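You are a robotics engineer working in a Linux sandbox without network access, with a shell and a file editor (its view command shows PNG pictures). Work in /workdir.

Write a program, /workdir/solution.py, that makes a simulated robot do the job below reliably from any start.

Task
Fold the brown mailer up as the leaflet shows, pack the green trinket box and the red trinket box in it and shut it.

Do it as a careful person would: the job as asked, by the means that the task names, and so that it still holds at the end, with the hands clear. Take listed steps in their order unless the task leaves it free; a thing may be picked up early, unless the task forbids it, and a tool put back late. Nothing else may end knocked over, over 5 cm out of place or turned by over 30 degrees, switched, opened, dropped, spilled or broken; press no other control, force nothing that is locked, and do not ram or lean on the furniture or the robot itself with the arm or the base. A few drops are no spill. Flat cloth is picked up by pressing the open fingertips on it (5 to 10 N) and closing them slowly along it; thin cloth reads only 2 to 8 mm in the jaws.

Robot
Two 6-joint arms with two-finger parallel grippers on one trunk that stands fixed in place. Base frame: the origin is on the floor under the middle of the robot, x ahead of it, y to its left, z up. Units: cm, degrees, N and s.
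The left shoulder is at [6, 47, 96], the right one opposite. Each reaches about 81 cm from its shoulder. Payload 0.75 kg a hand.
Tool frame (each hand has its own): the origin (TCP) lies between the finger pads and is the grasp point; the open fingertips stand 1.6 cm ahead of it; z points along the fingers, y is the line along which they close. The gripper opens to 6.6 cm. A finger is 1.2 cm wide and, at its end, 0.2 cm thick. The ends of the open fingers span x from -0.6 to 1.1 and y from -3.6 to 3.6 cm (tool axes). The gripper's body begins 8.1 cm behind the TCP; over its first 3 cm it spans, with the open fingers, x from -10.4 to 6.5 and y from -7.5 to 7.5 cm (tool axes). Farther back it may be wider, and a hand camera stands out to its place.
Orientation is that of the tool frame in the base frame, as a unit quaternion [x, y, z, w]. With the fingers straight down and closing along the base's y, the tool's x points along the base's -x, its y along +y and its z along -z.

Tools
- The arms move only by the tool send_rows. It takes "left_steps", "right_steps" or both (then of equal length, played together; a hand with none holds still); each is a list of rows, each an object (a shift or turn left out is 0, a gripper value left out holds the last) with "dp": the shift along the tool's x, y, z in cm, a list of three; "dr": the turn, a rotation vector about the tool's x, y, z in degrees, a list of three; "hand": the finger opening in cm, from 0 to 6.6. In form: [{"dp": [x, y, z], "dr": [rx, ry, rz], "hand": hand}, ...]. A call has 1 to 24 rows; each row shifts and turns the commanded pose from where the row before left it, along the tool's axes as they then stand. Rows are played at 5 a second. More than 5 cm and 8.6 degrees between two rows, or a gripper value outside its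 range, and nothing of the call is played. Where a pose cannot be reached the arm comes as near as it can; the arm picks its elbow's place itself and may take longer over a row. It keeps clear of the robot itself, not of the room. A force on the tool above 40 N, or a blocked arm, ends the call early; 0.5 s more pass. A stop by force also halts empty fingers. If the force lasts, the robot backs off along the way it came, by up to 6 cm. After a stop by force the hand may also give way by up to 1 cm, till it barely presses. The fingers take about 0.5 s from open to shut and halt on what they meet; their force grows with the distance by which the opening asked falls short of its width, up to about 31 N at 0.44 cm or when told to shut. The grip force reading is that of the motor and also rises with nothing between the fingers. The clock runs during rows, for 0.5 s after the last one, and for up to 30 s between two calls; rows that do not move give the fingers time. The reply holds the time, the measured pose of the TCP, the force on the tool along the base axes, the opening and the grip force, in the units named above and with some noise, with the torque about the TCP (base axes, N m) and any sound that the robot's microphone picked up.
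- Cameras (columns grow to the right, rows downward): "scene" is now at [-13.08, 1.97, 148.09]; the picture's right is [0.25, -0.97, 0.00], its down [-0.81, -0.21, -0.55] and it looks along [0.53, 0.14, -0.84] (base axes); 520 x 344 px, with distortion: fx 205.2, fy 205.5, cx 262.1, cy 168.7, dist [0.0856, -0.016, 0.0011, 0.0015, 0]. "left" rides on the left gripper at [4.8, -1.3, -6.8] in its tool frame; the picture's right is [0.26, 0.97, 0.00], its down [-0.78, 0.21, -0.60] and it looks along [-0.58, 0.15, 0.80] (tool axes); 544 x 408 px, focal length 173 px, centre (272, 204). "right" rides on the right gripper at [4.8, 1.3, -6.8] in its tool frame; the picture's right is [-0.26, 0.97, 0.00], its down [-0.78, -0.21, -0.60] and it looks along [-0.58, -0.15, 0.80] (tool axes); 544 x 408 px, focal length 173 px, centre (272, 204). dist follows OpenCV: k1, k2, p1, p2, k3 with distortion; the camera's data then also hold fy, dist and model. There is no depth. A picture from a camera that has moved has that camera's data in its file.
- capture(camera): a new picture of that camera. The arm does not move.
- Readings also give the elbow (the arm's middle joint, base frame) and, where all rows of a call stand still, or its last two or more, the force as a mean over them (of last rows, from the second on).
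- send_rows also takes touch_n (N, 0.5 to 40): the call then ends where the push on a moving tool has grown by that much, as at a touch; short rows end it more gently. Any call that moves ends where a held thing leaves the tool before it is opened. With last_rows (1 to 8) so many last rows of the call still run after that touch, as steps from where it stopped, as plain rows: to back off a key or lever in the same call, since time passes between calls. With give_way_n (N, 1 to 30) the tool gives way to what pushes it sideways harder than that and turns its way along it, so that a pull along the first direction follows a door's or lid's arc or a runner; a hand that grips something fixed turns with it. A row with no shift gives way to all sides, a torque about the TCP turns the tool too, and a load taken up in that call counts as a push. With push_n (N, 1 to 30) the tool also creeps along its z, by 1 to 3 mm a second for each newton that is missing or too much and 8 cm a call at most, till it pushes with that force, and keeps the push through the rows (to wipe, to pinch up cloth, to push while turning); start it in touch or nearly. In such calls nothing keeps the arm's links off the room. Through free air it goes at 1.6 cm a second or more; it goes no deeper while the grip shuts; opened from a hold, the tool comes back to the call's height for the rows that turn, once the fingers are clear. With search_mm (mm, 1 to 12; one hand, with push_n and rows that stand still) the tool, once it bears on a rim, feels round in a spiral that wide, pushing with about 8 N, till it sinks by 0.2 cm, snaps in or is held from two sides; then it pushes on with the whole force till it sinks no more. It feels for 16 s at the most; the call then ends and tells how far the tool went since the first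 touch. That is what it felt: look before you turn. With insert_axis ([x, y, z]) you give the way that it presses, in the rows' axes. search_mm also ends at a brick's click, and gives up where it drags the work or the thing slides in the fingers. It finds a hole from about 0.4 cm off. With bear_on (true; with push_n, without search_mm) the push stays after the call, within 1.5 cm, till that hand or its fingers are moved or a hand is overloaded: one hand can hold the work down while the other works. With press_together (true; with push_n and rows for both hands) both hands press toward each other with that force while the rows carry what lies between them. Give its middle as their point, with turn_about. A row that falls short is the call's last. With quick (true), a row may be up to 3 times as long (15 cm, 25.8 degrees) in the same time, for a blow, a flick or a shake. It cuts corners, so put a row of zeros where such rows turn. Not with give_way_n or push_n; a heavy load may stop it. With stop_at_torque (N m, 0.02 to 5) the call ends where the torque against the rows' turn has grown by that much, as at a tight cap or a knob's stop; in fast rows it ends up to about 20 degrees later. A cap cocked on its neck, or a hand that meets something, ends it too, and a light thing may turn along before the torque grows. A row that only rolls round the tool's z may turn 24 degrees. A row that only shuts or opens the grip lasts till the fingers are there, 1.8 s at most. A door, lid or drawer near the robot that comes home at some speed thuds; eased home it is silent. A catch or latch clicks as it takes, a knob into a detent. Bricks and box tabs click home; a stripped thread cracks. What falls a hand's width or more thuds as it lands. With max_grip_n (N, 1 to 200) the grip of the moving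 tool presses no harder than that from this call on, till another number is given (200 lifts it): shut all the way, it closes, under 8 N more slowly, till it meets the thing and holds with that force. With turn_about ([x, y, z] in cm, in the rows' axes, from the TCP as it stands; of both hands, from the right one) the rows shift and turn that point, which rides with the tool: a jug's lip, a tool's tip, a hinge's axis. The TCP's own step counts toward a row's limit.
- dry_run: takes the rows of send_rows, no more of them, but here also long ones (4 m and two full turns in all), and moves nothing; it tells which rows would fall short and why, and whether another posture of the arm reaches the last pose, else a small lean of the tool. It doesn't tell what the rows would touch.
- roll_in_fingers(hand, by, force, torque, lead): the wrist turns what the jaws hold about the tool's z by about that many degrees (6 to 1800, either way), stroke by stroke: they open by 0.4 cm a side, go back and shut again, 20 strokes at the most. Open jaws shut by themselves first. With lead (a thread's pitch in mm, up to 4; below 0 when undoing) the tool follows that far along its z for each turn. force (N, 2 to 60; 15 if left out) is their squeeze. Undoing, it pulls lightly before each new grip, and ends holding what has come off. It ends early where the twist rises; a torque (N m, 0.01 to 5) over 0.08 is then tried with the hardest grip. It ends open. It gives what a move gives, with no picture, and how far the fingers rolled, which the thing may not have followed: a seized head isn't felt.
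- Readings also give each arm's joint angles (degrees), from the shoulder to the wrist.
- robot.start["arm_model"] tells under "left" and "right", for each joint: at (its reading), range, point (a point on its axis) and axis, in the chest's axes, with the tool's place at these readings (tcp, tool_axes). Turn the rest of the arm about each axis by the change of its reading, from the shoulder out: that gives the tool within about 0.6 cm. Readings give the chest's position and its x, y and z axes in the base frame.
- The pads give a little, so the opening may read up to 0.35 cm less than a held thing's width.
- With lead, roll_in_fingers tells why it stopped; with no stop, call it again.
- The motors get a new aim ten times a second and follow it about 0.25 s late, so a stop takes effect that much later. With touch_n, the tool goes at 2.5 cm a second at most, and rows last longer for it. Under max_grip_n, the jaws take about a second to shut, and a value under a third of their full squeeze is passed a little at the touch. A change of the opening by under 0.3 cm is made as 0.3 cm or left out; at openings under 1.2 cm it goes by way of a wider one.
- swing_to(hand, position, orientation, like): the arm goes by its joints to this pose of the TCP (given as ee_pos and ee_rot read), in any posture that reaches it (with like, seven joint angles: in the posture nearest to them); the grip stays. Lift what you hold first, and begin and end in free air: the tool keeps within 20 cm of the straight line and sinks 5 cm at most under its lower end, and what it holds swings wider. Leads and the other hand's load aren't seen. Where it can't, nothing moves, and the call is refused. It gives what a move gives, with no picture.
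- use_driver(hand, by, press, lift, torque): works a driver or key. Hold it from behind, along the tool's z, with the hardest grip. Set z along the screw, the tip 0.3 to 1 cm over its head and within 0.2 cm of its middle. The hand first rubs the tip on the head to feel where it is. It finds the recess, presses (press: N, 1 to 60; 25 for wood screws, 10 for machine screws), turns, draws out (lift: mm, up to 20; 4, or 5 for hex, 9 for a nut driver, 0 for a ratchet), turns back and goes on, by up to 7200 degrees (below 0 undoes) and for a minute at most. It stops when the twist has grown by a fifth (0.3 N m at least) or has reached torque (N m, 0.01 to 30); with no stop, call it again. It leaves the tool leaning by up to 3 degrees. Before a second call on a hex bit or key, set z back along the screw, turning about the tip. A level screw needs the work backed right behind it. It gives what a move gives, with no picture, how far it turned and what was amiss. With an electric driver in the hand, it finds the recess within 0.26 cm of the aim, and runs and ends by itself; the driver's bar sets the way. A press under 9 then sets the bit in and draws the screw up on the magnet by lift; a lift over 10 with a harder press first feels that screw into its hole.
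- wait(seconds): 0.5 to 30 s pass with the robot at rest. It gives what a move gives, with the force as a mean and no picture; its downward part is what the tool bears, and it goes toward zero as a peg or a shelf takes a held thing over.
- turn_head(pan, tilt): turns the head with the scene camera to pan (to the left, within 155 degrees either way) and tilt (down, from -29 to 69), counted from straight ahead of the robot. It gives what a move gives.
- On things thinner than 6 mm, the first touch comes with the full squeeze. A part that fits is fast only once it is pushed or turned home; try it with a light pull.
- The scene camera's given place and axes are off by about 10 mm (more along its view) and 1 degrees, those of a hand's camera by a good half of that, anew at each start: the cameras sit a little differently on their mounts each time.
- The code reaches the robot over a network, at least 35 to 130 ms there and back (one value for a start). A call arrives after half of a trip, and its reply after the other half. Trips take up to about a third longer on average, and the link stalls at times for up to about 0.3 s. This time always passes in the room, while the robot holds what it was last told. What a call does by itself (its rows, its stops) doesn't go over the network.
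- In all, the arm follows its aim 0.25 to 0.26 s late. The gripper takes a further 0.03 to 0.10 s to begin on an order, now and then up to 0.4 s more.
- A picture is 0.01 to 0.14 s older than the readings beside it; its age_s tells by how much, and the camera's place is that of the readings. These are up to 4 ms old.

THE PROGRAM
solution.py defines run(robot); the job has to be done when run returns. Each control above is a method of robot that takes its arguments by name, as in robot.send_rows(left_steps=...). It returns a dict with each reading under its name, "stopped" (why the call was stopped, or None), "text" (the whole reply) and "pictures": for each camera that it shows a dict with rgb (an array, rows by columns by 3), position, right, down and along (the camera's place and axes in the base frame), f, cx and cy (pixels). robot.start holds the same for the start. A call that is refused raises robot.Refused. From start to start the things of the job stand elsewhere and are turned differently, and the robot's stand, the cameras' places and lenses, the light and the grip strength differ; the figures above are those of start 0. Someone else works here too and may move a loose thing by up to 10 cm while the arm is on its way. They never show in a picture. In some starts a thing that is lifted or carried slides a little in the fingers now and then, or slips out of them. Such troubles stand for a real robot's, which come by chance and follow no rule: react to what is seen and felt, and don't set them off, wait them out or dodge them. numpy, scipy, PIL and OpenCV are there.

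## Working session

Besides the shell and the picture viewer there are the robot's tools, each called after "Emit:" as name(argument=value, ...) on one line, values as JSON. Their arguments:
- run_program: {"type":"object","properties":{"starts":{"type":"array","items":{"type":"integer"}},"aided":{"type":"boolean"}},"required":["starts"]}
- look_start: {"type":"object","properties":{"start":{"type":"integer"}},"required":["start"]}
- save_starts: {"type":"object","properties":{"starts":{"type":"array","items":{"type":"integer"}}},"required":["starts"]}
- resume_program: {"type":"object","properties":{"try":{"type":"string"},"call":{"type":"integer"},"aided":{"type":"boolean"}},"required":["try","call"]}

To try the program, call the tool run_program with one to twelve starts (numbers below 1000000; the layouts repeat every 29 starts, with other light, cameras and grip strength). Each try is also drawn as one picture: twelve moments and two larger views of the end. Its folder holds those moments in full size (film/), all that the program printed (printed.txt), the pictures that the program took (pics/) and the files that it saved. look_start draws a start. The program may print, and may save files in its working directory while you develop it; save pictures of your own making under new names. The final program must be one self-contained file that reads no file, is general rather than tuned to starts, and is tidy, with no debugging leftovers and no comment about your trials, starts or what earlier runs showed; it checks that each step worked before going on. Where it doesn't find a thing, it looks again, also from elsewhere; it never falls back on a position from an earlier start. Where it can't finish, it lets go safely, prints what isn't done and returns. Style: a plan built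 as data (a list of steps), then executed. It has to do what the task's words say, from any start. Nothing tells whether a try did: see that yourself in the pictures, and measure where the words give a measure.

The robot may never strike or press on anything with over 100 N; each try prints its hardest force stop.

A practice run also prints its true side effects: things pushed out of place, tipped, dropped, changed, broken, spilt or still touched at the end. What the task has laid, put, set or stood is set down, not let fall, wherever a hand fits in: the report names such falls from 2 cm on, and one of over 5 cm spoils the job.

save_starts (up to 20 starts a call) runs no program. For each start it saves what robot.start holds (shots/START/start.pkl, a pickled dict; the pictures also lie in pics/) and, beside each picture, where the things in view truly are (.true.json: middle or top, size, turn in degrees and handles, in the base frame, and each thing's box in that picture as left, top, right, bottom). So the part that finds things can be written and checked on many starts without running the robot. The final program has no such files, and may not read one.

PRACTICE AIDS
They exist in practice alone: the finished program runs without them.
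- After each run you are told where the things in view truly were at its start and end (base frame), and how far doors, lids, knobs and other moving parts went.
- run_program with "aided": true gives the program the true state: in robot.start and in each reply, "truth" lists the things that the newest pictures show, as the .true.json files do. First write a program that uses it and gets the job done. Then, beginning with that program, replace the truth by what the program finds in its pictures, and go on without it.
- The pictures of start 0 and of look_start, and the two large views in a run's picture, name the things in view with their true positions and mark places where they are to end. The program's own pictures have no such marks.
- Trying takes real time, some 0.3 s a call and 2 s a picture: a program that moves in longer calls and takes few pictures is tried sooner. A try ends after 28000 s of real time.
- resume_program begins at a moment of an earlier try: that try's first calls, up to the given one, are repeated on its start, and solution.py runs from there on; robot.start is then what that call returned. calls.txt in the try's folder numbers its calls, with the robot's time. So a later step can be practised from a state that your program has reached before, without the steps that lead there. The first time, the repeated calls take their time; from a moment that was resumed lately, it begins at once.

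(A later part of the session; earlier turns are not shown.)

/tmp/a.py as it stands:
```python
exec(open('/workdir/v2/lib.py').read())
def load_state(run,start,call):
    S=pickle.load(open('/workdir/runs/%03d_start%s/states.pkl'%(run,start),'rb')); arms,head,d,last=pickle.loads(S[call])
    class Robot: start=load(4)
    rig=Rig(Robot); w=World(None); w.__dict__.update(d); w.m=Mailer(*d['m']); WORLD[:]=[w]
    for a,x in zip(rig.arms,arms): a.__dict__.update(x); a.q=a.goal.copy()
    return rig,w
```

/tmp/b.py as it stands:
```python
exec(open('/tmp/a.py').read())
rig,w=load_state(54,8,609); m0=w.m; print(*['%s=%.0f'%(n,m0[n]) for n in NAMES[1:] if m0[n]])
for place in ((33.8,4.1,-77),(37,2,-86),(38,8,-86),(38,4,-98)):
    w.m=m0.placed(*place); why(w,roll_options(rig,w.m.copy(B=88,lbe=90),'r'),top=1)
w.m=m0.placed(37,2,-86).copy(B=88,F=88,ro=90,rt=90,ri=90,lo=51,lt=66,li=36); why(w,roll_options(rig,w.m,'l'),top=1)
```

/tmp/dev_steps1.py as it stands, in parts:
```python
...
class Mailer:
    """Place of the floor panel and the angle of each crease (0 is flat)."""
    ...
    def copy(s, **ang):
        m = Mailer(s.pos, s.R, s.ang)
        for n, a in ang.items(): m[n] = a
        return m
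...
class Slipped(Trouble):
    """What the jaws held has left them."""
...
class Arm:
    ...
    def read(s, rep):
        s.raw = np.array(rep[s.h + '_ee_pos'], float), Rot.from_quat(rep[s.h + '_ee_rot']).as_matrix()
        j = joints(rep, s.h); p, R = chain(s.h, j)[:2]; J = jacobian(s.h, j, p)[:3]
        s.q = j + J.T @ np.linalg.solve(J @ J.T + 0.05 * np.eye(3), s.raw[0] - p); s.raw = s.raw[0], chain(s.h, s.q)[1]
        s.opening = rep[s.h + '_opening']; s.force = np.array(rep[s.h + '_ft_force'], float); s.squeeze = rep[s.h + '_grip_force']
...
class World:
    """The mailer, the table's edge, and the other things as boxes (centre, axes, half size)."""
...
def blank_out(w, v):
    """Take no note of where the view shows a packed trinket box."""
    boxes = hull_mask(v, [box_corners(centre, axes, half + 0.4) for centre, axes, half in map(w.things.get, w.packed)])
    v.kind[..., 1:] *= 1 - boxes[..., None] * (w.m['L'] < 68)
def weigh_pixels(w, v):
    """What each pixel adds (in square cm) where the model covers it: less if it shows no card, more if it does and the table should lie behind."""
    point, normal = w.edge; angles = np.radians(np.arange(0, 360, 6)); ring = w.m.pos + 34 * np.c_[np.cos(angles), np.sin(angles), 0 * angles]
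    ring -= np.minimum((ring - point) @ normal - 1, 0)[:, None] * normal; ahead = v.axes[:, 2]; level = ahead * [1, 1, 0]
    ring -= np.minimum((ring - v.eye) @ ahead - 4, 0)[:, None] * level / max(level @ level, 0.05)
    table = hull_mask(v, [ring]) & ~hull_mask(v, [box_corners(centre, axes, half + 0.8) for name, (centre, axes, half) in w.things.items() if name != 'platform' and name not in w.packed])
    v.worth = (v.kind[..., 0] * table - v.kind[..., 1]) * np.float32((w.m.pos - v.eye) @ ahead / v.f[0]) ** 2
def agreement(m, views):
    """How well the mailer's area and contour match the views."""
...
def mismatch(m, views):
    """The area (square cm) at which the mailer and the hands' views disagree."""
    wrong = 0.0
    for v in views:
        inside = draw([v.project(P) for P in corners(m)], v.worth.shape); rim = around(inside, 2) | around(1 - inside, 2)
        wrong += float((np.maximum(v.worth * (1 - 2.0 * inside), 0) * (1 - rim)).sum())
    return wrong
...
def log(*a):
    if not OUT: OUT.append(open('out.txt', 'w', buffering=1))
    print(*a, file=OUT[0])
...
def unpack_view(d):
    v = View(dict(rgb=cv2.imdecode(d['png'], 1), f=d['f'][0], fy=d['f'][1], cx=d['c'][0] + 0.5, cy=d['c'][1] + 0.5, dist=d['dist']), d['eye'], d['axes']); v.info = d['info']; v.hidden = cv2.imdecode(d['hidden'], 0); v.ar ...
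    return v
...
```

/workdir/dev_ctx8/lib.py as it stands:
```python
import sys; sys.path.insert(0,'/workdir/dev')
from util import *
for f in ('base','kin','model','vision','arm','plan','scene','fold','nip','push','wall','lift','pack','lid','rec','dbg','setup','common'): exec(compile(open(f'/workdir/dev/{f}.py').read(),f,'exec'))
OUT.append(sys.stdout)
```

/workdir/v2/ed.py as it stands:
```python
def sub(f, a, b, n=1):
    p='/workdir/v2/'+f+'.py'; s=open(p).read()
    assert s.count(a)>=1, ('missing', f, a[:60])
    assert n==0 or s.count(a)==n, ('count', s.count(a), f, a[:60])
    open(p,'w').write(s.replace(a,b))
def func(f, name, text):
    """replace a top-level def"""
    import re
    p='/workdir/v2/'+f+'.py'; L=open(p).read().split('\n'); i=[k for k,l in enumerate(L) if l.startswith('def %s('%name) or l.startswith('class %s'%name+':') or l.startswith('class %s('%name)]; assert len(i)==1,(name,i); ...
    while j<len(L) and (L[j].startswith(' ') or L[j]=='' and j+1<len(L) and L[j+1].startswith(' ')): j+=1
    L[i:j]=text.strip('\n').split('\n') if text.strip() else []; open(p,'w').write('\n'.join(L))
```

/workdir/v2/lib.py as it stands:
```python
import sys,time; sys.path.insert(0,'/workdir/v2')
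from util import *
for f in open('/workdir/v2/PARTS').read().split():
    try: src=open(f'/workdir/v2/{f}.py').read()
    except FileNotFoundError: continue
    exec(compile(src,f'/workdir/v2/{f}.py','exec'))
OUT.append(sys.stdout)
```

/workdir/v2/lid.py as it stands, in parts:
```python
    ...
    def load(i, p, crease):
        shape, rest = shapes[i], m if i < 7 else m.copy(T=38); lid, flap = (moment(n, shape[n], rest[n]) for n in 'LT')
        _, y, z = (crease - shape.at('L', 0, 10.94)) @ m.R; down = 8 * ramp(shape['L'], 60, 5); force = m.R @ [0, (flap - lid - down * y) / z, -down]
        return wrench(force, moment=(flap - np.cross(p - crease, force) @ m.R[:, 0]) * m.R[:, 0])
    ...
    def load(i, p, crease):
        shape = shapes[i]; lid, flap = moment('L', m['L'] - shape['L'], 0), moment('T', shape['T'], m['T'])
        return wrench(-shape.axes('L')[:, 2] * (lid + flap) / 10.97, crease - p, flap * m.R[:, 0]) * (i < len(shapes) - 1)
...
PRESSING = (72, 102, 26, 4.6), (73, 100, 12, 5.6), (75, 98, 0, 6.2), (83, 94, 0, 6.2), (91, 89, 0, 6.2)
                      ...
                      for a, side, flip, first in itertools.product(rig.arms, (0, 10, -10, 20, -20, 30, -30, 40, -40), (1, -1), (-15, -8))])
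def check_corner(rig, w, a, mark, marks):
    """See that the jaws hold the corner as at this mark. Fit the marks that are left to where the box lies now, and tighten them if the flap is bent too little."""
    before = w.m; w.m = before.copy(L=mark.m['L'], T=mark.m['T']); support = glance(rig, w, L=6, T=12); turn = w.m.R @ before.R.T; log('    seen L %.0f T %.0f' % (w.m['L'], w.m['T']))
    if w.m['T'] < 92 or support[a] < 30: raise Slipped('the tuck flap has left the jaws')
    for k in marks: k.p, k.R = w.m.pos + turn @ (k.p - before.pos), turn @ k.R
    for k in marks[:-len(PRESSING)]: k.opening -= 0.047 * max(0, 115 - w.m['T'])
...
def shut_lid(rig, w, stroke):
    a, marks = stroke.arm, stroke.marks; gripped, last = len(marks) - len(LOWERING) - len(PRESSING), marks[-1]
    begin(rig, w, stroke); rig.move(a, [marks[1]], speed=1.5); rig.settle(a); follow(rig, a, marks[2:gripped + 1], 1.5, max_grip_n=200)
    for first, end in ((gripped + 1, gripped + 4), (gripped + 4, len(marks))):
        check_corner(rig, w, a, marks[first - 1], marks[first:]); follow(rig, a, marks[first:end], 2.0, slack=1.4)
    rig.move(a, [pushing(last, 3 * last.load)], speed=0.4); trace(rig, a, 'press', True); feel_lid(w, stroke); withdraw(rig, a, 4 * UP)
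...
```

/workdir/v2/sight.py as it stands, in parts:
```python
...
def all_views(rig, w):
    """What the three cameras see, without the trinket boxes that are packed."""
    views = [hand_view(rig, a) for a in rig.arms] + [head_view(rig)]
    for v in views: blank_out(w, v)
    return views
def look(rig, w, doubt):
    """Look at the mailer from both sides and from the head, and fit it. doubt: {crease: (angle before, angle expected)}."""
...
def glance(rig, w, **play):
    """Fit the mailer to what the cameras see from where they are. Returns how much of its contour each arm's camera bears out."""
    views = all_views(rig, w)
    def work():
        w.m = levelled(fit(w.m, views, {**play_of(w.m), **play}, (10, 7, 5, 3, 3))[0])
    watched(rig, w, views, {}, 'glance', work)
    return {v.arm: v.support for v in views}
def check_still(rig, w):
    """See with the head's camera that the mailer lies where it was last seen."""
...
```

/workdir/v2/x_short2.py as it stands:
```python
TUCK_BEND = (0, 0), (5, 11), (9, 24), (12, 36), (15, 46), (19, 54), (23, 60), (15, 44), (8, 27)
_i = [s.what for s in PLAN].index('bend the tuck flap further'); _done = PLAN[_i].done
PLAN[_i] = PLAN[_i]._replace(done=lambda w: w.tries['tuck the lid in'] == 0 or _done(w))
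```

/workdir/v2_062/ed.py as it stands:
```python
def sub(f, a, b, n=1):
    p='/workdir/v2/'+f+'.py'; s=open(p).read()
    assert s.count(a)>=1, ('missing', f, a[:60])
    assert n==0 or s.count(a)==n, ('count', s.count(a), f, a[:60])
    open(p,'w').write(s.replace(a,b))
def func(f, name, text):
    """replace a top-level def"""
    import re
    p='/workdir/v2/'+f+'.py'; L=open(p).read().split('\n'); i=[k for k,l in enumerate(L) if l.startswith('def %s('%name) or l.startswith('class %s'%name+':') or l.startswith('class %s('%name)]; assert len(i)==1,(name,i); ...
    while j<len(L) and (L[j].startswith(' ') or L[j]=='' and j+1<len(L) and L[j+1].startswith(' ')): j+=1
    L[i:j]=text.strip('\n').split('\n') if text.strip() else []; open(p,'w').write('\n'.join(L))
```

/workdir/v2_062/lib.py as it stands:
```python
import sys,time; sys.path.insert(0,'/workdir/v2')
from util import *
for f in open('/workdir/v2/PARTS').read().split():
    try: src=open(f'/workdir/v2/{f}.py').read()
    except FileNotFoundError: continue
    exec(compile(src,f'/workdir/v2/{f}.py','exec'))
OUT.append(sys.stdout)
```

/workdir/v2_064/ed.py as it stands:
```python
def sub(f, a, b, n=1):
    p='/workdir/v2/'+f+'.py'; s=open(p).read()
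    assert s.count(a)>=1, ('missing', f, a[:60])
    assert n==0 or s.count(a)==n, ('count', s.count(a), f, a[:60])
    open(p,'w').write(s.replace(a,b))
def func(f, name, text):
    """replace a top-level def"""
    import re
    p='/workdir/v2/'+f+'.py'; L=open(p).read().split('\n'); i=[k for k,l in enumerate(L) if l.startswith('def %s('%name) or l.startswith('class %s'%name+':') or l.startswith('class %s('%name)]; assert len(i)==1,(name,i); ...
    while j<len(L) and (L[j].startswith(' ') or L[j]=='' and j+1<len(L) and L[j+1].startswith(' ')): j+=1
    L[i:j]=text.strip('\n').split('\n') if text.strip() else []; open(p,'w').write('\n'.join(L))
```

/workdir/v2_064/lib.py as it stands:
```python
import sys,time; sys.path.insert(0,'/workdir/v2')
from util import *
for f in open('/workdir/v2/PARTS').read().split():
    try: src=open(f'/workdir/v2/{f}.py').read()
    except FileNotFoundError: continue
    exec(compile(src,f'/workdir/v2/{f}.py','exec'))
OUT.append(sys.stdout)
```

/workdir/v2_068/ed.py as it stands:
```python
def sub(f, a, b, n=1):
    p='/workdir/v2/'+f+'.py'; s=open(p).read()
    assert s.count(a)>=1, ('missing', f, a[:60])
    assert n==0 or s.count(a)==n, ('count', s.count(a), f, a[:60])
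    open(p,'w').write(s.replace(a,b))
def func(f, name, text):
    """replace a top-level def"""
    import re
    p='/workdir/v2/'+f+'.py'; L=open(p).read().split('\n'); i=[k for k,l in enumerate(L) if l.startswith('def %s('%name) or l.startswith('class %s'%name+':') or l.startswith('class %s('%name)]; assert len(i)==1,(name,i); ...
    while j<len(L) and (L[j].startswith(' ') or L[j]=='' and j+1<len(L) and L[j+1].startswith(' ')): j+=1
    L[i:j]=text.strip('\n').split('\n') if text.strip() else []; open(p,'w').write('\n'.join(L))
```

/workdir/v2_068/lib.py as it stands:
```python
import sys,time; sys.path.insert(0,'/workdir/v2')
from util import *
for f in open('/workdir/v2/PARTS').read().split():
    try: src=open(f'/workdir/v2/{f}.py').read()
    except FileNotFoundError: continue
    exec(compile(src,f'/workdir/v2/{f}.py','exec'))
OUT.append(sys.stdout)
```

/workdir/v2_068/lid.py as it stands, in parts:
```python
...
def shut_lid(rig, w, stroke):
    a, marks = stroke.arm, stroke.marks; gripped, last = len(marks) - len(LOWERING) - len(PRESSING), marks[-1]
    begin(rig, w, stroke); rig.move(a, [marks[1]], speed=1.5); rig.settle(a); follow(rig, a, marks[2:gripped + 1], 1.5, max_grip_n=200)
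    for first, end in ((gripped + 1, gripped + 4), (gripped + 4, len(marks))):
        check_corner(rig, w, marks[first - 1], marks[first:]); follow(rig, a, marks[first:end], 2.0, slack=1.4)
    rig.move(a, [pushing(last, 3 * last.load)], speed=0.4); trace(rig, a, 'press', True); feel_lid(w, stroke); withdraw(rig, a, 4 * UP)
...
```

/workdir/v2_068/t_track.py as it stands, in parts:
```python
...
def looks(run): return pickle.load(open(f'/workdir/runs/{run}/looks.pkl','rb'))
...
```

```bash
cd /workdir && sed -n '1,60p' runs/076_start85/out.txt | cut -c1-200; cat runs/076_start85/calls.txt | tail -75 | head -45 | cut -c1-200
```

```text
## fold the tuck flap 1030
  plan left cost 0.0 gap 1.00 z[0.2 0.0 -1.0] x[-1.0 0.0 -0.2] 
    grip l1037 [-0.1 5.6 18.3] e[-1 0 -1] F[-6 -3 1] o0.2 g33 
    f x[0 0 0] l1038 [0.0 5.9 18.3] e[0 2 -1] F[1 1 9] o0.2 g33 
    f x[0 0 0] l1039 [0.0 4.2 18.1] e[0 1 -1] F[4 0 7] o0.2 g33 
    f x[0 0 0] l1040 [0.0 2.9 17.8] e[0 1 -1] F[4 0 6] o0.2 g33 
    f x[0 0 0] l1041 [0.0 2.0 17.4] e[0 2 -1] F[-1 -1 8] o0.2 g33 
    f x[0 0 0] l1042 [0.0 1.3 16.9] e[0 2 -1] F[1 -2 6] o0.2 g33 
    f x[0 0 0] l1043 [0.0 0.4 16.3] e[0 2 -1] F[2 -1 5] o0.2 g33 
    f x[0 0 0] l1044 [-0.1 -0.3 15.6] e[-1 3 -2] F[-4 -1 5] o0.2 g33 
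    f x[0 0 0] l1045 [-0.1 1.2 16.7] e[-1 1 -3] F[-2 -1 1] o0.2 g33 
    f x[0 0 0] l1046 [0.0 2.9 17.7] e[0 -1 -3] F[0 -1 3] o0.2 g33 
    mis [2, 3, 0] 2
  => F=90 B=90 L=10 T=24 lfe=90 lbe=90 lo=90 lt=90 li=90 lw=90 rfe=90 rbe=90 ro=90 rt=90 ri=90 rw=92 |38.7 2.6 -73 [204, 254, 184]
    trinket green 1.43 [37.9 5.7 75.4] 108
    trinket green 1.63 [37.8 6.1 75.4] 106
    trinket red 1.86 [40.0 -0.3 75.4] 108
    trinket red 1.69 [39.8 0.1 75.4] 108
## tuck the lid in 1055
  plan left cost 0.2 gap 1.00 z[0.3 -0.2 -0.9] x[-0.9 -0.1 -0.3] 
    f x[0 0 0] l1066 [-0.1 4.5 18.6] e[-1 0 0] F[8 5 0] o4.6 g0 
    f x[1 0 0] l1067 [-0.7 4.0 16.9] e[-7 10 -8] F[6 3 1] o4.6 g0 
    f x[1 0 1] l1068 [-0.7 3.7 16.5] e[-7 12 -6] F[6 3 1] o4.6 g0 
    f x[1 -1 1] l1069 [-0.6 3.0 15.9] e[-6 9 -4] F[5 4 3] o4.6 g0 
    f x[1 -1 1] l1070 [-0.5 2.7 15.4] e[-5 8 -1] F[0 0 5] o4.6 g0 
    f x[1 -1 1] l1071 [-0.3 2.5 14.7] e[-3 7 -2] F[0 0 5] o4.6 g0 
    f x[1 -1 1] l1072 [-0.1 2.4 14.4] e[-1 3 2] F[-1 0 6] o4.6 g1 
    f x[1 -1 0] l1073 [-0.2 1.4 13.2] e[-2 -4 -5] F[0 1 2] o3.4 g0 
    glance L=21 T=109 |35.8 1.4 -72 [54, 104, 191]
    seen L 21 T 109
    f x[0 0 0] l1077 [-0.4 0.3 12.4] e[-4 -2 -5] F[5 3 -2] o3.1 g0 
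    f x[2 1 1] l1078 [0.0 -1.0 11.8] e[0 -2 -1] F[6 2 -1] o3.1 g0 
    f x[2 1 1] l1079 [-0.1 -1.6 10.7] e[-1 1 -1] F[3 0 2] o3.1 g0 
    glance T=110 |36.9 1.5 -72 [0, 11, 19]
    seen L 44 T 110
  TROUBLE the tuck flap has left the jaws
    mis [136, 14, 25] 3
  => F=90 B=90 L=44 T=110 lfe=90 lbe=90 lo=90 lt=90 li=90 lw=91 rfe=90 rbe=90 ro=90 rt=90 ri=90 rw=93 |26.4 -7.5 -45 [0, 0, 0]
    mis [72, 23, 4] 3
  => F=90 B=90 L=44 T=110 lfe=90 lbe=90 lo=90 lt=90 li=90 lw=91 rfe=90 rbe=90 ro=90 rt=90 ri=90 rw=93 |24.8 -8.8 -45 [0, 0, 0]
    board 0.51 55.5 -19.5 74.6 108
    mis [79, 5, 25] 3
  => F=90 B=90 L=44 T=110 lfe=90 lbe=90 lo=90 lt=90 li=90 lw=91 rfe=90 rbe=90 ro=90 rt=90 ri=90 rw=93 |25.1 -8.4 -45 [22, 8, 47]
GIVE UP Traceback (most recent call last):
  File "solution.py", line 1788, in run
    execute(rig, w, PLAN)
    ~~~~~~~^^^^^^^^^^^^^^
  File "solution.py", line 1775, in execute
    look(rig, w, {name: (before[name], angle) for name, angle in step.result.items()})
    ~~~~^^^^^^^^^^^^^^^^^^^^^^^^^^^^^^^^^^^^^^^^^^^^^^^^^^^^^^^^^^^^^^^^^^^^^^^^^^^^^^
  File "solution.py", line 1569, in look
    raise Lost('the mailer does not look as it should')
<run_path>.Lost: the mailer does not look as it should

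## put the board back 1104
    board 0.75 55.2 -20.0 74.6 105
    astray -4.1 18.0 0.0 -1.0
  plan right cost 1.6 gap 0.40 z[-0.1 0.5 -0.9] x[0.2 -0.9 -0.5] 
    on r1116 [29.4 13.2 1.0] e[-1 1 1] F[0 0 6] o2.0 g0  heard: thud, thud
    drawn r1118 [13.5 23.7 0.9] e[2 0 0] F[1 -8 6] o2.0 g0 
1055 1715.9 s capture
1056 1724.9 s send_rows
1057 1726.9 s send_rows
1058 1727.7 s send_rows
1059 1728.5 s send_rows
1060 1728.5 s capture
1061 1729.7 s send_rows
1062 1730.5 s send_rows
1063 1731.2 s send_rows
1064 1732.0 s send_rows
1065 1732.8 s send_rows
1066 1733.6 s send_rows
1067 1734.8 s send_rows
1068 1735.5 s send_rows
1069 1736.7 s send_rows
1070 1737.7 s send_rows
1071 1738.6 s send_rows
1072 1739.4 s send_rows
1073 1740.4 s send_rows
1074 1740.4 s capture
1075 1740.5 s capture
1076 1740.7 s capture
1077 1742.8 s send_rows
1078 1743.8 s send_rows
1079 1744.8 s send_rows
1080 1744.8 s capture
1081 1745.0 s capture
1082 1745.0 s capture
1083 1746.6 s send_rows
1084 1748.2 s send_rows
1085 1750.0 s send_rows
1086 1753.5 s send_rows
1087 1753.5 s capture
1088 1753.7 s capture
1089 1753.8 s capture
1090 1765.8 s send_rows
1091 1766.6 s send_rows
1092 1771.0 s send_rows
1093 1771.8 s send_rows
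1094 1771.8 s capture
1095 1772.0 s capture
1096 1772.1 s capture
1097 1788.9 s send_rows
1098 1791.6 s send_rows
1099 1791.7 s capture
```

View /workdir/runs/076_start85/film.png

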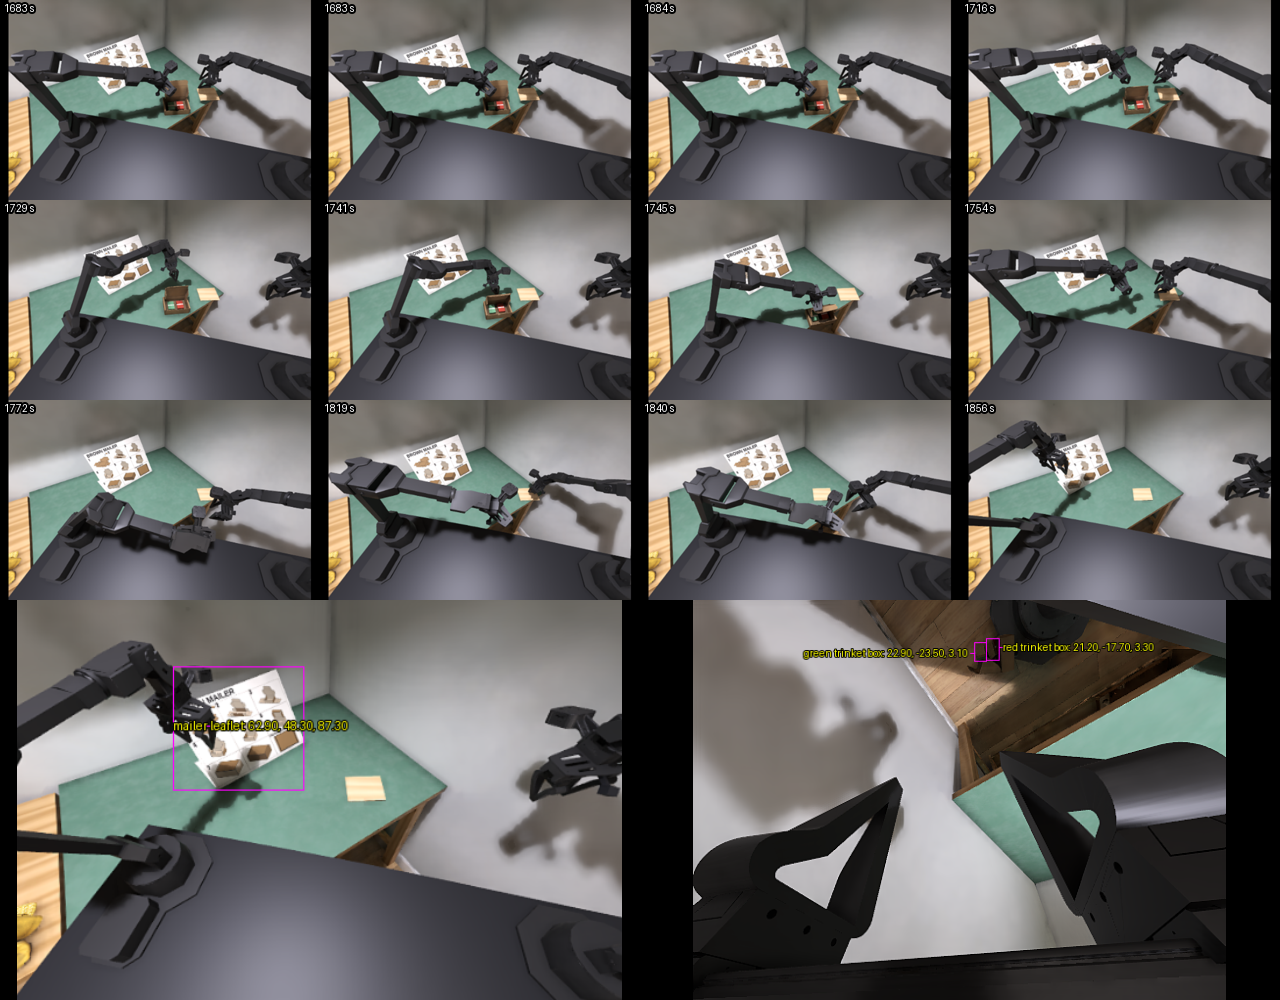

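```bash
cd /tmp && cat > cc.py <<'EOF'
exec(open('/tmp/a.py').read())
import re,glob,sys,time
for d in sys.argv[1:]:
    LK=pickle.load(open('/workdir/runs/'+d+'/looks.pkl','rb')); out=[]
    for e in LK:
        if e['kind']!='glance' or Mailer(*e['m'])['T']<100: continue
        w=World(None); w.m=Mailer(*e['got']); w.things=e['things']; w.packed=e['packed']; w.edge=e['edge']; m0=Mailer(*e['m'])
        views=[unpack_view(x) for x in e['views']]; t0=time.time()
        for v in views: blank_out(w,v); weigh_pixels(w,v)
        a0=agreement(w.m,views); mis=[int(mismatch(w.m,[v])) for v in views]
        best=max(((agreement(w.m.copy(L=L,T=T),views),L,T) for L in np.arange(-10,16,5)+w.m['L'] for T in (30,45,60,75)))
        out.append('L%.0f T%.0f mv%.1f agr%.0f mis%s alt%+.0f(L%.0f T%.0f)'%(w.m['L'],w.m['T'],np.linalg.norm(w.m.pos-m0.pos),a0,mis,best[0]-a0,*best[1:]))
    print(d,' | '.join(out),flush=True)
EOF
export OMP_NUM_THREADS=1; (python3 cc.py 072_start85 073_start85 074_start85 075_start85 076_start85 066_start59 064_start50 064_start36 064_start33 064_start42 064_start56 > cc1.txt &) ; python3 cc.py $(cd /workdir/runs; ls -d 068_start* 066_start6[0-4]) > cc2.txt; sleep 5; cat cc1.txt cc2.txt
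```

```text
072_start85 L11 T125 mv0.8 agr477 mis[14, 0, 0] alt-36(L11 T75) | L44 T111 mv0.7 agr239 mis[62, 6, 2] alt-1(L49 T30)
073_start85 L20 T113 mv0.5 agr457 mis[10, 0, 0] alt-44(L20 T75) | L52 T119 mv0.6 agr348 mis[17, 0, 0] alt-90(L52 T75)
074_start85 L24 T116 mv3.0 agr377 mis[14, 0, 6] alt+5(L24 T30) | L46 T111 mv0.8 agr-58 mis[223, 150, 89] alt+103(L61 T30) | L43 T122 mv2.4 agr395 mis[115, 0, 0] alt+68(L43 T45) | L54 T114 mv1.3 agr244 mis[88, 0, 0] alt+97(L64 T60)
075_start85 L36 T113 mv0.4 agr466 mis[22, 0, 0] alt+19(L36 T30) | L47 T108 mv0.9 agr-1 mis[225, 142, 64] alt+121(L62 T30)
076_start85 L21 T109 mv3.1 agr459 mis[2, 6, 6] alt+1(L21 T45) | L44 T110 mv1.1 agr-14 mis[170, 166, 39] alt+94(L59 T45)
066_start59 L13 T120 mv0.7 agr370 mis[11, 0, 0] alt-32(L13 T75) | L39 T117 mv1.2 agr326 mis[19, 0, 0] alt-48(L39 T60) | L31 T105 mv1.6 agr443 mis[7, 0, 0] alt-36(L31 T75) | L53 T100 mv1.1 agr339 mis[0, 0, 3] alt-36(L43 T75) | L24 T106 mv0.8 agr401 mis[1, 0, 10] alt-75(L24 T75) | L50 T115 mv0.3 agr297 mis[0, 0, 2] alt-42(L45 T75) | L23 T107 mv0.9 agr360 mis[0, 0, 19] alt-82(L23 T75) | L47 T111 mv0.1 agr269 mis[0, 0, 2] alt-35(L42 T75) | L25 T109 mv0.8 agr375 mis[0, 0, 20] alt-84(L25 T75) | L48 T112 mv0.2 agr273 mis[0, 0, 1] alt-39(L48 T75)
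064_start50 L18 T114 mv0.3 agr529 mis[0, 6, 4] alt-45(L18 T30) | L41 T125 mv1.2 agr415 mis[42, 10, 3] alt-36(L41 T30) | L29 T111 mv1.0 agr749 mis[11, 17, 23] alt-110(L29 T30) | L46 T119 mv0.1 agr713 mis[6, 0, 8] alt-168(L46 T75)
064_start36 L12 T113 mv0.6 agr560 mis[1, 0, 2] alt-62(L12 T75) | L36 T115 mv1.7 agr406 mis[34, 3, 4] alt-62(L36 T75)
064_start33 L15 T117 mv0.7 agr418 mis[2, 0, 5] alt-24(L15 T60) | L38 T119 mv1.0 agr334 mis[65, 0, 4] alt+2(L38 T45) | L17 T116 mv0.3 agr472 mis[0, 3, 6] alt-31(L17 T60) | L41 T120 mv0.7 agr407 mis[25, 7, 3] alt-50(L41 T30)
064_start42 L17 T108 mv0.1 agr633 mis[3, 2, 0] alt-29(L17 T60) | L45 T117 mv0.1 agr515 mis[0, 0, 1] alt-78(L40 T75) | L15 T120 mv0.2 agr683 mis[4, 0, 0] alt-33(L15 T75) | L43 T117 mv0.3 agr539 mis[0, 4, 1] alt-76(L43 T75)
066_start60 L17 T114 mv0.2 agr530 mis[0, 0, 0] alt-66(L17 T60) | L35 T125 mv1.5 agr452 mis[43, 2, 0] alt-60(L35 T30)
066_start61 L17 T115 mv0.1 agr450 mis[1, 0, 4] alt-55(L17 T75) | L39 T116 mv0.9 agr399 mis[36, 0, 3] alt-59(L39 T60)
066_start62 L13 T114 mv0.5 agr551 mis[14, 0, 2] alt-34(L13 T75) | L40 T121 mv1.0 agr440 mis[7, 0, 1] alt-54(L40 T60)
066_start63 L14 T114 mv0.3 agr640 mis[12, 0, 0] alt-19(L14 T75) | L41 T123 mv0.9 agr562 mis[40, 0, 0] alt-22(L41 T30)
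066_start64 L15 T119 mv0.2 agr416 mis[12, 2, 0] alt-23(L15 T75) | L42 T118 mv0.4 agr335 mis[43, 2, 0] alt-15(L42 T45)
068_start70 L13 T116 mv0.7 agr510 mis[13, 0, 0] alt-24(L13 T75) | L38 T125 mv1.4 agr458 mis[50, 5, 0] alt-14(L38 T45)
068_start71 L18 T113 mv0.2 agr534 mis[8, 0, 0] alt-24(L18 T75) | L39 T119 mv0.9 agr422 mis[35, 0, 0] alt-36(L39 T30)
068_start72 L18 T115 mv0.1 agr513 mis[0, 0, 0] alt-26(L18 T75) | L44 T119 mv0.4 agr408 mis[18, 0, 1] alt-47(L44 T30)
068_start73 L15 T114 mv0.3 agr355 mis[7, 0, 0] alt-70(L15 T75) | L42 T120 mv0.8 agr279 mis[0, 0, 4] alt-79(L42 T75)
068_start74 L11 T111 mv0.7 agr630 mis[1, 0, 0] alt-72(L11 T75) | L41 T112 mv1.3 agr509 mis[4, 0, 2] alt-70(L41 T75)
068_start75 L15 T112 mv0.3 agr594 mis[7, 0, 0] alt-62(L15 T60) | L46 T119 mv0.4 agr477 mis[0, 0, 4] alt-77(L46 T75)
068_start76 L13 T117 mv0.4 agr502 mis[13, 0, 0] alt-19(L13 T75) | L40 T118 mv1.3 agr405 mis[5, 0, 1] alt-45(L40 T45)
068_start77 L14 T116 mv0.3 agr592 mis[0, 0, 0] alt-38(L14 T75) | L41 T120 mv0.8 agr500 mis[4, 0, 0] alt-83(L41 T75)
068_start78 L21 T108 mv0.3 agr698 mis[1, 0, 0] alt-93(L21 T30) | L46 T118 mv0.3 agr557 mis[3, 1, 1] alt-87(L41 T75)
068_start79 L14 T109 mv0.5 agr679 mis[0, 5, 7] alt-54(L14 T75) | L39 T125 mv1.1 agr593 mis[32, 7, 8] alt-84(L39 T75)
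068_start80 L13 T112 mv0.2 agr558 mis[0, 0, 0] alt-46(L13 T75) | L44 T116 mv0.7 agr447 mis[0, 0, 2] alt-77(L44 T75)
068_start81 L20 T111 mv0.8 agr435 mis[13, 0, 0] alt-25(L20 T60) | L42 T119 mv0.8 agr378 mis[34, 0, 0] alt-46(L42 T60)
```

```bash
cd /workdir && cat > /tmp/e79.py <<'EOF'
exec(open('/workdir/v2/ed.py').read())
sub('sight',"    return {v.arm: v.support for v in views}\n","    return views\n")
sub('sight'," Returns how much of its contour each arm's camera bears out."," Returns those views.")
func('lid','check_corner','''
def flap_sticks_out(w, views):
    """Whether the views match a tuck flap that is hardly bent better than the mailer as it is fitted."""
    for v in views: weigh_pixels(w, v)
    unbent = [w.m.copy(L=w.m['L'] + more, T=flap) for more, flap in itertools.product((0, 12), (30, 45, 60))]
    return w.m['T'] < 92 or max(agreement(shape, views) for shape in unbent) > agreement(w.m, views) + 10
def check_corner(rig, w, mark, marks):
    """See that the jaws hold the corner as at this mark. Fit the marks that are left to where the box lies now, and tighten them if the flap is bent too little."""
    before = w.m; w.m = before.copy(L=mark.m['L'], T=mark.m['T']); views = glance(rig, w, L=6, T=12); turn = w.m.R @ before.R.T; log('    seen L %.0f T %.0f' % (w.m['L'], w.m['T']))
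    if np.linalg.norm(w.m.pos - before.pos) > 2.2 or flap_sticks_out(w, views):
        w.m = w.m.copy(T=40); raise Slipped('the tuck flap has left the jaws')
    for k in marks: k.p, k.R = w.m.pos + turn @ (k.p - before.pos), turn @ k.R
    for k in marks[:-len(PRESSING)]: k.opening -= 0.047 * max(0, 115 - w.m['T'])
''')
sub('lid',"check_corner(rig, w, a, marks[first - 1]","check_corner(rig, w, marks[first - 1]")
EOF
python3 /tmp/e79.py; python3 b.py 069_start85:1028 steps=8 extra=x_short2.py
```

```text
resume 069_start85 at call 1028
```

Emit:
resume_program(try="069_start85", call=1028)

```text
start 85: the program ran to its end; ended at 2067 s after 268 calls; force stops 0; side effects: none; picture: runs/077_start85/film.png
truly, at the start (base frame, cm): brown mailer middle [30.4, 13.5, 74.1], turned -66.0 degrees; green trinket box middle [50.6, 1.9, 75.7], turned -74.0 degrees; brown mailer inside top [30.8, 13.7, 74.3], turned -66.0 degrees; red trinket box middle [52.6, -5.2, 75.7], turned -74.0 degrees; brown mailer left lid wing middle [41.7, 28.7, 74.1], turned to 0.0 degrees (shut 90.0, open 0.0); mailer leaflet middle [62.9, 48.3, 87.3], turned -37.0 degrees; brown mailer right inner wall middle [37.4, -1.9, 74.1], turned to 0.0 degrees (shut 90.0, open 0.0); brown mailer tuck flap middle [52.4, 23.5, 74.1], turned to -0.0 degrees (shut 90.0, open 0.0); brown mailer right wall top middle [36.2, 0.8, 74.1], turned to 0.0 degrees (shut 90.0, open 0.0); brown mailer lid middle [45.4, 20.3, 74.1], turned to -0.0 degrees (shut 90.0, open 0.0); brown mailer right front ear middle [27.3, 0.6, 74.1], turned to -0.0 degrees (shut 90.0, open 0.0); brown mailer left back ear middle [33.5, 26.4, 74.1], turned to 0.0 degrees (shut 90.0, open 0.0); brown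 mailer right outer wall middle [35.0, 3.5, 74.1], turned to -0.0 degrees (shut 90.0, open 0.0); brown mailer back wall middle [38.0, 17.0, 74.1], turned to -0.0 degrees (shut 90.0, open 0.0); goods board middle [51.6, -1.7, 74.3], turned -74.0 degrees; brown mailer right back ear middle [42.2, 7.4, 74.1], turned to 0.0 degrees (shut 90.0, open 0.0)
truly, at the end (base frame, cm): mailer leaflet middle [62.9, 48.3, 87.3], turned -37.0 degrees; brown mailer right wall top middle [35.2, -5.6, 79.4], turned to 90.7 degrees (shut 90.0, open 0.0); brown mailer left wall top middle [32.4, 10.2, 79.5], turned to 90.1 degrees (shut 90.0, open 0.0); brown mailer right outer wall middle [35.3, -5.9, 76.8], turned to 89.5 degrees (shut 90.0, open 0.0); brown mailer right inner wall middle [35.1, -5.2, 76.8], turned to 88.5 degrees (shut 90.0, open 0.0); brown mailer left outer wall middle [32.4, 10.6, 76.8], turned to 89.5 degrees (shut 90.0, open 0.0); brown mailer left inner wall middle [32.5, 9.9, 76.8], turned to 89.2 degrees (shut 90.0, open 0.0); brown mailer left lid wing middle [32.6, 9.4, 77.3], turned to 90.6 degrees (shut 90.0, open 0.0)
truly, parts that move: brown mailer left lid wing turns from 90 (shut) to 0 (open) degrees: 0 at the start, 0 to 90.9 on the way, 90.6 at the end; brown mailer right inner wall turns from 90 (shut) to 0 (open) degrees: 0 at the start, 0 to 88.5 on the way, 88.5 at the end; brown mailer tuck flap turns from 90 (shut) to 0 (open) degrees: -0 at the start, -0.3 to 137.5 on the way, 88.4 at the end; brown mailer right wall top turns from 90 (shut) to 0 (open) degrees: 0 at the start, 0 to 90.8 on the way, 90.7 at the end; brown mailer lid turns from 90 (shut) to 0 (open) degrees: -0 at the start, -12.8 to 91.1 on the way, 91.1 at the end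; brown mailer right front ear turns from 90 (shut) to 0 (open) degrees: -0 at the start, -0 to 89.5 on the way, 89.5 at the end; brown mailer left back ear turns from 90 (shut) to 0 (open) degrees: 0 at the start, 0 to 0 on the way, 0 at the end; brown mailer right outer wall turns from 90 (shut) to 0 (open) degrees: -0 at the start, -0 to 89.9 on the way, 89.5 at the end
The mailer is folded, packed and shut.
```

```bash
cd /workdir && grep -E "^##|=>|TROUBLE|NOROOM|seen L|place|here|GIVE|carried|MOVED|glance" runs/077_start85/out.txt | sed -E 's/ [lr](fe|be|o|t|i)=90//g' | cut -c1-160 | head -60
```

```text
## fold the tuck flap 1030
  => F=90 B=90 L=4 T=42 lw=91 rw=93 |38.3 2.6 -73 [101, 117, 230]
## tuck the lid in 1058
    glance L=21 |36.0 2.0 -71 [72, 109, 211]
    seen L 21 T 113
  TROUBLE the tuck flap has left the jaws
  => F=90 B=90 L=16 T=24 lw=91 rw=92 |34.8 1.6 -70 [155, 178, 219]
## open the lid again 1087
    glance L=20 |34.7 1.3 -71 [117, 5, 118]
  => F=90 B=90 T=20 lw=90 rw=92 |34.6 1.2 -71 [31, 30, 33]
## bend the tuck flap further 1127
  here 11.4
  place 37.5 3.5 -80.0 0.8
    carried l1139 [-4.6 -1.7 3.5] e[-2 0 0] F[-1 0 -1] o0.2 g33 
  => F=90 B=90 T=22 lw=90 rw=92 |37.4 3.6 -80 [192, 213, 189]
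## bend the tuck flap further 1147
  here 0.3
    glance |37.5 3.4 -80 [184, 37, 176]
  => F=90 B=90 T=44 lw=92 rw=93 |37.4 3.5 -80 [220, 246, 225]
## bend the tuck flap further 1188
    glance |37.4 3.3 -80 [238, 55, 203]
  => F=90 B=90 T=51 lw=92 rw=92 |37.4 3.5 -80 [230, 239, 173]
## tuck the lid in 1227
    glance L=14 T=125 |36.7 3.2 -80 [105, 108, 204]
    seen L 14 T 125
    glance L=42 |34.6 2.7 -80 [12, 93, 133]
    seen L 42 T 116
  => F=90 B=90 L=88 T=94 lw=90 rw=90 |33.1 2.2 -80 [189, 192, 210]
## put the board back 1271
  => F=90 B=90 L=83 T=92 lw=90 rw=90 |33.1 2.2 -80 [241, 198, 163]
```

```bash
cd /workdir && cat > /tmp/e80.py <<'EOF'
exec(open('/workdir/v2/ed.py').read())
sub('lid',"""    if np.linalg.norm(w.m.pos - before.pos) > 2.2 or flap_sticks_out(w, views):
""","""    dragged = mark.m['L'] < 30 and np.linalg.norm(w.m.pos - before.pos) > 2.2
    if dragged or flap_sticks_out(w, views):
""")
EOF
python3 /tmp/e80.py; python3 fmt/final.py 2>&1 | tail -20; grep -nE "clearance|slide'|opening_options|plan_open|open_lid|check_corner|glance|place_head|survey|edge_room|'slide|execute|give_up|attempt|better_place" fmt/words.py | cut -c1-260
```

```text
3762 lines; [] too long
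unused in plan_roll {'stroke'}
unused in park {'stroke'}
unused in put_back {'stroke'}
never given _rim step
never given Rig.blend speed
never given Rig.blend turn
85: 'opening_options': "The flap is straightened a little while the lid is drawn back.",
93: 'side_steps': "The steps that make one side wall.", 'execute': "Work at the first step that isn't done, and look, till all are done.",
163:check_corner k=later
173:opening_options
```

```bash
cd /workdir && sed -n 1,100p fmt/words.py | cut -c1-330 | grep -nE "lid|tuck|shift|slide|rectangle|MODULE" | head -30; diff final_069.py fmt/out.py
```

```text
2:MODULE = """Fold the brown mailer, pack the green and the red trinket box in it and shut it.
8:    scene='Finding things in pictures', hold='Holding and pushing', fold='Folding the walls', lid='Folding and shutting the lid', shift='Sliding the mailer to where the hands have room', pack='Packing the trinket boxes',
9:    board='Sliding the board aside and back', sight='Looking', track="Keeping track of the mailer's shape", steps='The plan', main='Carrying the plan out')
14: 'PANELS': "Panels: 'floor', 'F' front wall, 'B' back wall, 'L' lid, 'T' tuck flap; and, after 'l' or 'r' for the side, 'fe' front ear, 'be' back ear, 'o' outer wall, 't' wall top, 'i' inner wall, 'w' lid wing. A panel's name also names the crease that joins it to its parent.",
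25: 'TUCK_BEND': "Angles of the lid and of its tuck flap while that flap is creased and eased back.",
26: 'SPAN': "How far the fingertips bear from the tuck flap's crease, and the stages of shutting the lid as angles of lid and flap. The pressing stages also give the hand's tilt and opening.",
27: 'DRAG_SPOTS': "Where on the flat blank each hand may press to slide it.",
28: 'HOMES': "The place (x, y, yaw) at which the hands have most room in each stage, and the places that the mailer may be slid to.",
30: 'PARKING': "Where the trinket boxes are easy to grasp and out of the mailer's way, and the shifts that are considered.",
52: 'jacobian': "How a point of the hand shifts and turns for each degree of each joint.",
58: 'finger_pixels': "Where a hand's camera sees points of the tool if it is shifted and turned on its mount by that much.",
68: 'draw': "The mask of these polygons.", 'around': "The band of that width round a mask.", 'rectangle': "The corners of a level rectangle with half sizes x and y.",
84: 'wing_options': "A lid wing is bent well past square, so that it springs back to square.",
85: 'opening_options': "The flap is straightened a little while the lid is drawn back.",
86: 'fingertip_mark': "The mark at which one fingertip bears on the middle line of the lid or of its tuck flap.",
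87: 'shut_lid': "Bend the tuck flap under, lower it into the box with a look at two heights, and press the lid down.",
89: 'nudge_options': "The shut fingers bear on the trinket box that is most in the lid's way, and draw it clear.",
2401,2402c2401,2409
<     shapes = [mailer.copy(L=lid, T=min(mailer['T'], flattest + mailer['L'] - lid))
<               for lid in (*np.linspace(mailer['L'], -12, math.ceil(mailer['L'] / 10) + 2), 2)]
---
>     deepest = np.clip(35 + mailer['T'] / 0.58, 94, 105)
>     if mailer['L'] > 14:
>         angles = [(lid, min(mailer['T'], flattest + mailer['L'] - lid))
>                   for lid in (*np.linspace(mailer['L'], -12, math.ceil(mailer['L'] / 10) + 2), 2)]
>     else:
>         angles = [(mailer['L'], mailer['T']),
>                   *((min(-4, 90 - flap), flap) for flap in angles_to(mailer['T'], deepest, 13)), (-2, deepest - 24),
>                   (2, springs_to(deepest))]
>     shapes = [mailer.copy(L=lid, T=flap) for lid, flap in angles]
2405,2407c2412,2416
<         return wrench(
<             -shapes[i].axes('L')[:, 2] * moment('L', mailer['L'] - shapes[i]['L'], 0) / 10.97 * (i < len(shapes) - 1),
<             crease - p)
---
>         shape = shapes[i]
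>         lid = moment('L', mailer['L'] - shape['L'], 0)
>         flap = moment('T', shape['T'], mailer['T'])
>         return (wrench(-shape.axes('L')[:, 2] * (lid + flap) / 10.97, crease - p, flap * mailer.R[:, 0])
>                 * (i < len(shapes) - 1))
2413,2414c2422,2424
<     """The jaws draw a lid that has missed the box upright again by its tuck flap, while the other hand holds the box
<     down.
---
>     """While the other hand holds the box down, the jaws take the tuck flap.
> 
>     They draw a lid that has missed the box upright again, or else bend the flap further.
2418a2429,2432
> def flap_is_bent(world):
>     return world.mailer['T'] - world.mailer['L'] > (44 if world.tries['open the lid again'] else 33)
> 
> 
2486a2501,2510
> def flap_sticks_out(world, views):
>     """Whether the views match a tuck flap that is hardly bent better than the mailer as it is fitted."""
>     for view in views:
>         weigh_pixels(world, view)
>     unbent = [world.mailer.copy(L=world.mailer['L'] + more, T=flap)
>               for more, flap in itertools.product((0, 12), (30, 45, 60))]
>     return (world.mailer['T'] < 92
>             or max(agreement(shape, views) for shape in unbent) > agreement(world.mailer, views) + 10)
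> 
> 
2494c2518
<     glance(rig, world, L=6, T=12)
---
>     views = glance(rig, world, L=6, T=12)
2496c2520,2522
<     if world.mailer['T'] < 92:
---
>     dragged = mark.mailer['L'] < 30 and np.linalg.norm(world.mailer.pos - before.pos) > 2.2
>     if dragged or flap_sticks_out(world, views):
>         world.mailer = world.mailer.copy(T=40)
2550,2551c2576,2579
< def clearance(world, mailer):
<     """How far the mailer is from the other things, and its floor from hanging over the table's edge.
---
> def edge_room(world, mailer):
>     """How much farther the mailer's floor may go toward the table's edge."""
>     point, normal = world.edge
>     return ((rectangle(mailer.pos, mailer.yaw, 8.3, 5.6) - point) @ normal).min() + 1.5
2553,2554c2581,2583
<     Once its walls stand, it also leaves the board's own place free.
<     """
---
> 
> def clearance(world, mailer, *more):
>     """How far the mailer is from the table's edge, from the other things and from some more boxes."""
2556,2557d2584
<     point, normal = world.edge
<     floor = rectangle(mailer.pos, mailer.yaw, 8.3, 5.6)
2558a2586,2594
>     return min(edge_room(world, mailer),
>                *(box_gap((X - centre) @ axes, half).min() for centre, axes, half in (*boxes, *more)))
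> 
> 
> def room_to_stay(world, mailer):
>     """The clearance of a place to work at.
> 
>     Once the mailer's walls stand, it has to leave the board's own place free.
>     """
2560,2562c2596,2597
<         boxes.append((*world.board_home[:2], BOARD - [1.5, 1.5, 0]))
<     return min(((floor - point) @ normal).min() + 1.5,
<                *(box_gap((X - centre) @ axes, half).min() for centre, axes, half in boxes))
---
>         return clearance(world, mailer, (*world.board_home[:2], BOARD - [1.5, 1.5, 0]))
>     return clearance(world, mailer)
2663c2698
<     """Slide the mailer along the path, as far as the hands get in one go."""
---
>     """Slide the mailer along the path, as far as the hands get in one go. Returns whether they find room for it."""
2670,2671c2705,2706
<             return
<     raise Trouble('the mailer cannot be slid')
---
>             return True
>     return False
2705c2740
<     best = hardship(rig, world, steps, world.mailer) - 0.5 + 10 * (clearance(world, lowest_shape) < 0.3)
---
>     best = hardship(rig, world, steps, world.mailer) - 0.5 + 10 * (room_to_stay(world, lowest_shape) < 0.3)
2711c2746
<         if remoteness(tried, place).min() < 2.2 or clearance(world, lowest_shape.placed(*place)) < 1.2:
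---
>         if remoteness(tried, place).min() < 2.2 or room_to_stay(world, lowest_shape.placed(*place)) < 1.2:
3296c3331
<     """Fit the mailer to what the cameras see from where they are."""
---
>     """Fit the mailer to what the cameras see from where they are. Returns those views."""
3298a3334
>     return views
3306c3342
<     if score > here + 0.1:
---
>     if score > here + 0.1 and edge_room(world, mailer) > -4:
3370a3407,3415
> def place_head(rig, view, seen, mailer):
>     """Learn where the head's camera truly is, from a picture in which the blank m seems to lie elsewhere."""
>     turn = mailer.R @ seen.R.T
>     view.eye = mailer.pos + turn @ (view.eye - seen.pos)
>     view.axes = turn @ view.axes
>     fit(mailer, [view], {}, (6, 5, 4, 3, 2), (1e-3, 1e-3), (1e-3, 1e-3), False)
>     rig.head = view.eye, view.axes
> 
> 
3391,3392c3436
<             fit(world.mailer, [view], {}, (9, 6, 4, 3, 2), (1e-3, 1e-3), (1e-3, 1e-3), False)
<             rig.head = view.eye, view.axes
---
>             place_head(rig, view, again, world.mailer)
3586c3630
<                 lambda world: world.mailer[wing] > 80 or world.mailer['L'] > 68)
---
>                 lambda world: world.mailer[wing] > 80 or world.mailer['L'] > 14)
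3617c3661
<          lambda world: world.mailer['T'] > 22 or world.mailer['L'] > 68),
---
>          lambda world: world.mailer['T'] > 22 or world.mailer['L'] > 14 or world.tries['fold the tuck flap'] >= 1),
3619a3664,3665
>     Step('bend the tuck flap further', 'lid', plan_open, open_lid, (), dict(L=2, T=50),
>          lambda world: flap_is_bent(world) or world.mailer['L'] > 14 or world.tries['bend the tuck flap further'] > 3),
3653,3654c3699
<         if path:
<             slide(rig, world, path)
---
>         if path and slide(rig, world, path):
3673a3719,3720
>         if step.plan and edge_room(world, world.mailer) < (0.3 if step.plan is plan_lid else -1.2):
>             world.stage = None
3694a3742,3743
>     if isinstance(trouble, Lost):
>         world.lid_down = False
```

```bash
cd /workdir && python3 - <<'EOF'
exec(open('/workdir/v2/ed.py').read())
sub('sight','in which the blank m seems to lie elsewhere','in which the blank is seen at another place than its true one')
s=open('fmt/words.py').read()
s=s.replace('''"The flap is straightened a little while the lid is drawn back.",''','''"A lid that is half down is drawn back, and its flap straightened a little on the way. The flap of an upright lid is bent well past square.",
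 'flap_is_bent': "Whether a fingertip can bend the tuck flap under without sliding off. A lid that has been down before is softer and needs more.",''')
open('fmt/words.py','w').write(s)
EOF
python3 fmt/final.py | head -1 && cp fmt/out.py solution.py && cp solution.py final_078.py && rm -rf v2_078 && cp -r v2 v2_078 && cd /tmp && python3 /workdir/undef.py
```

```text
3771 lines; [] too long
unused ['run']
```

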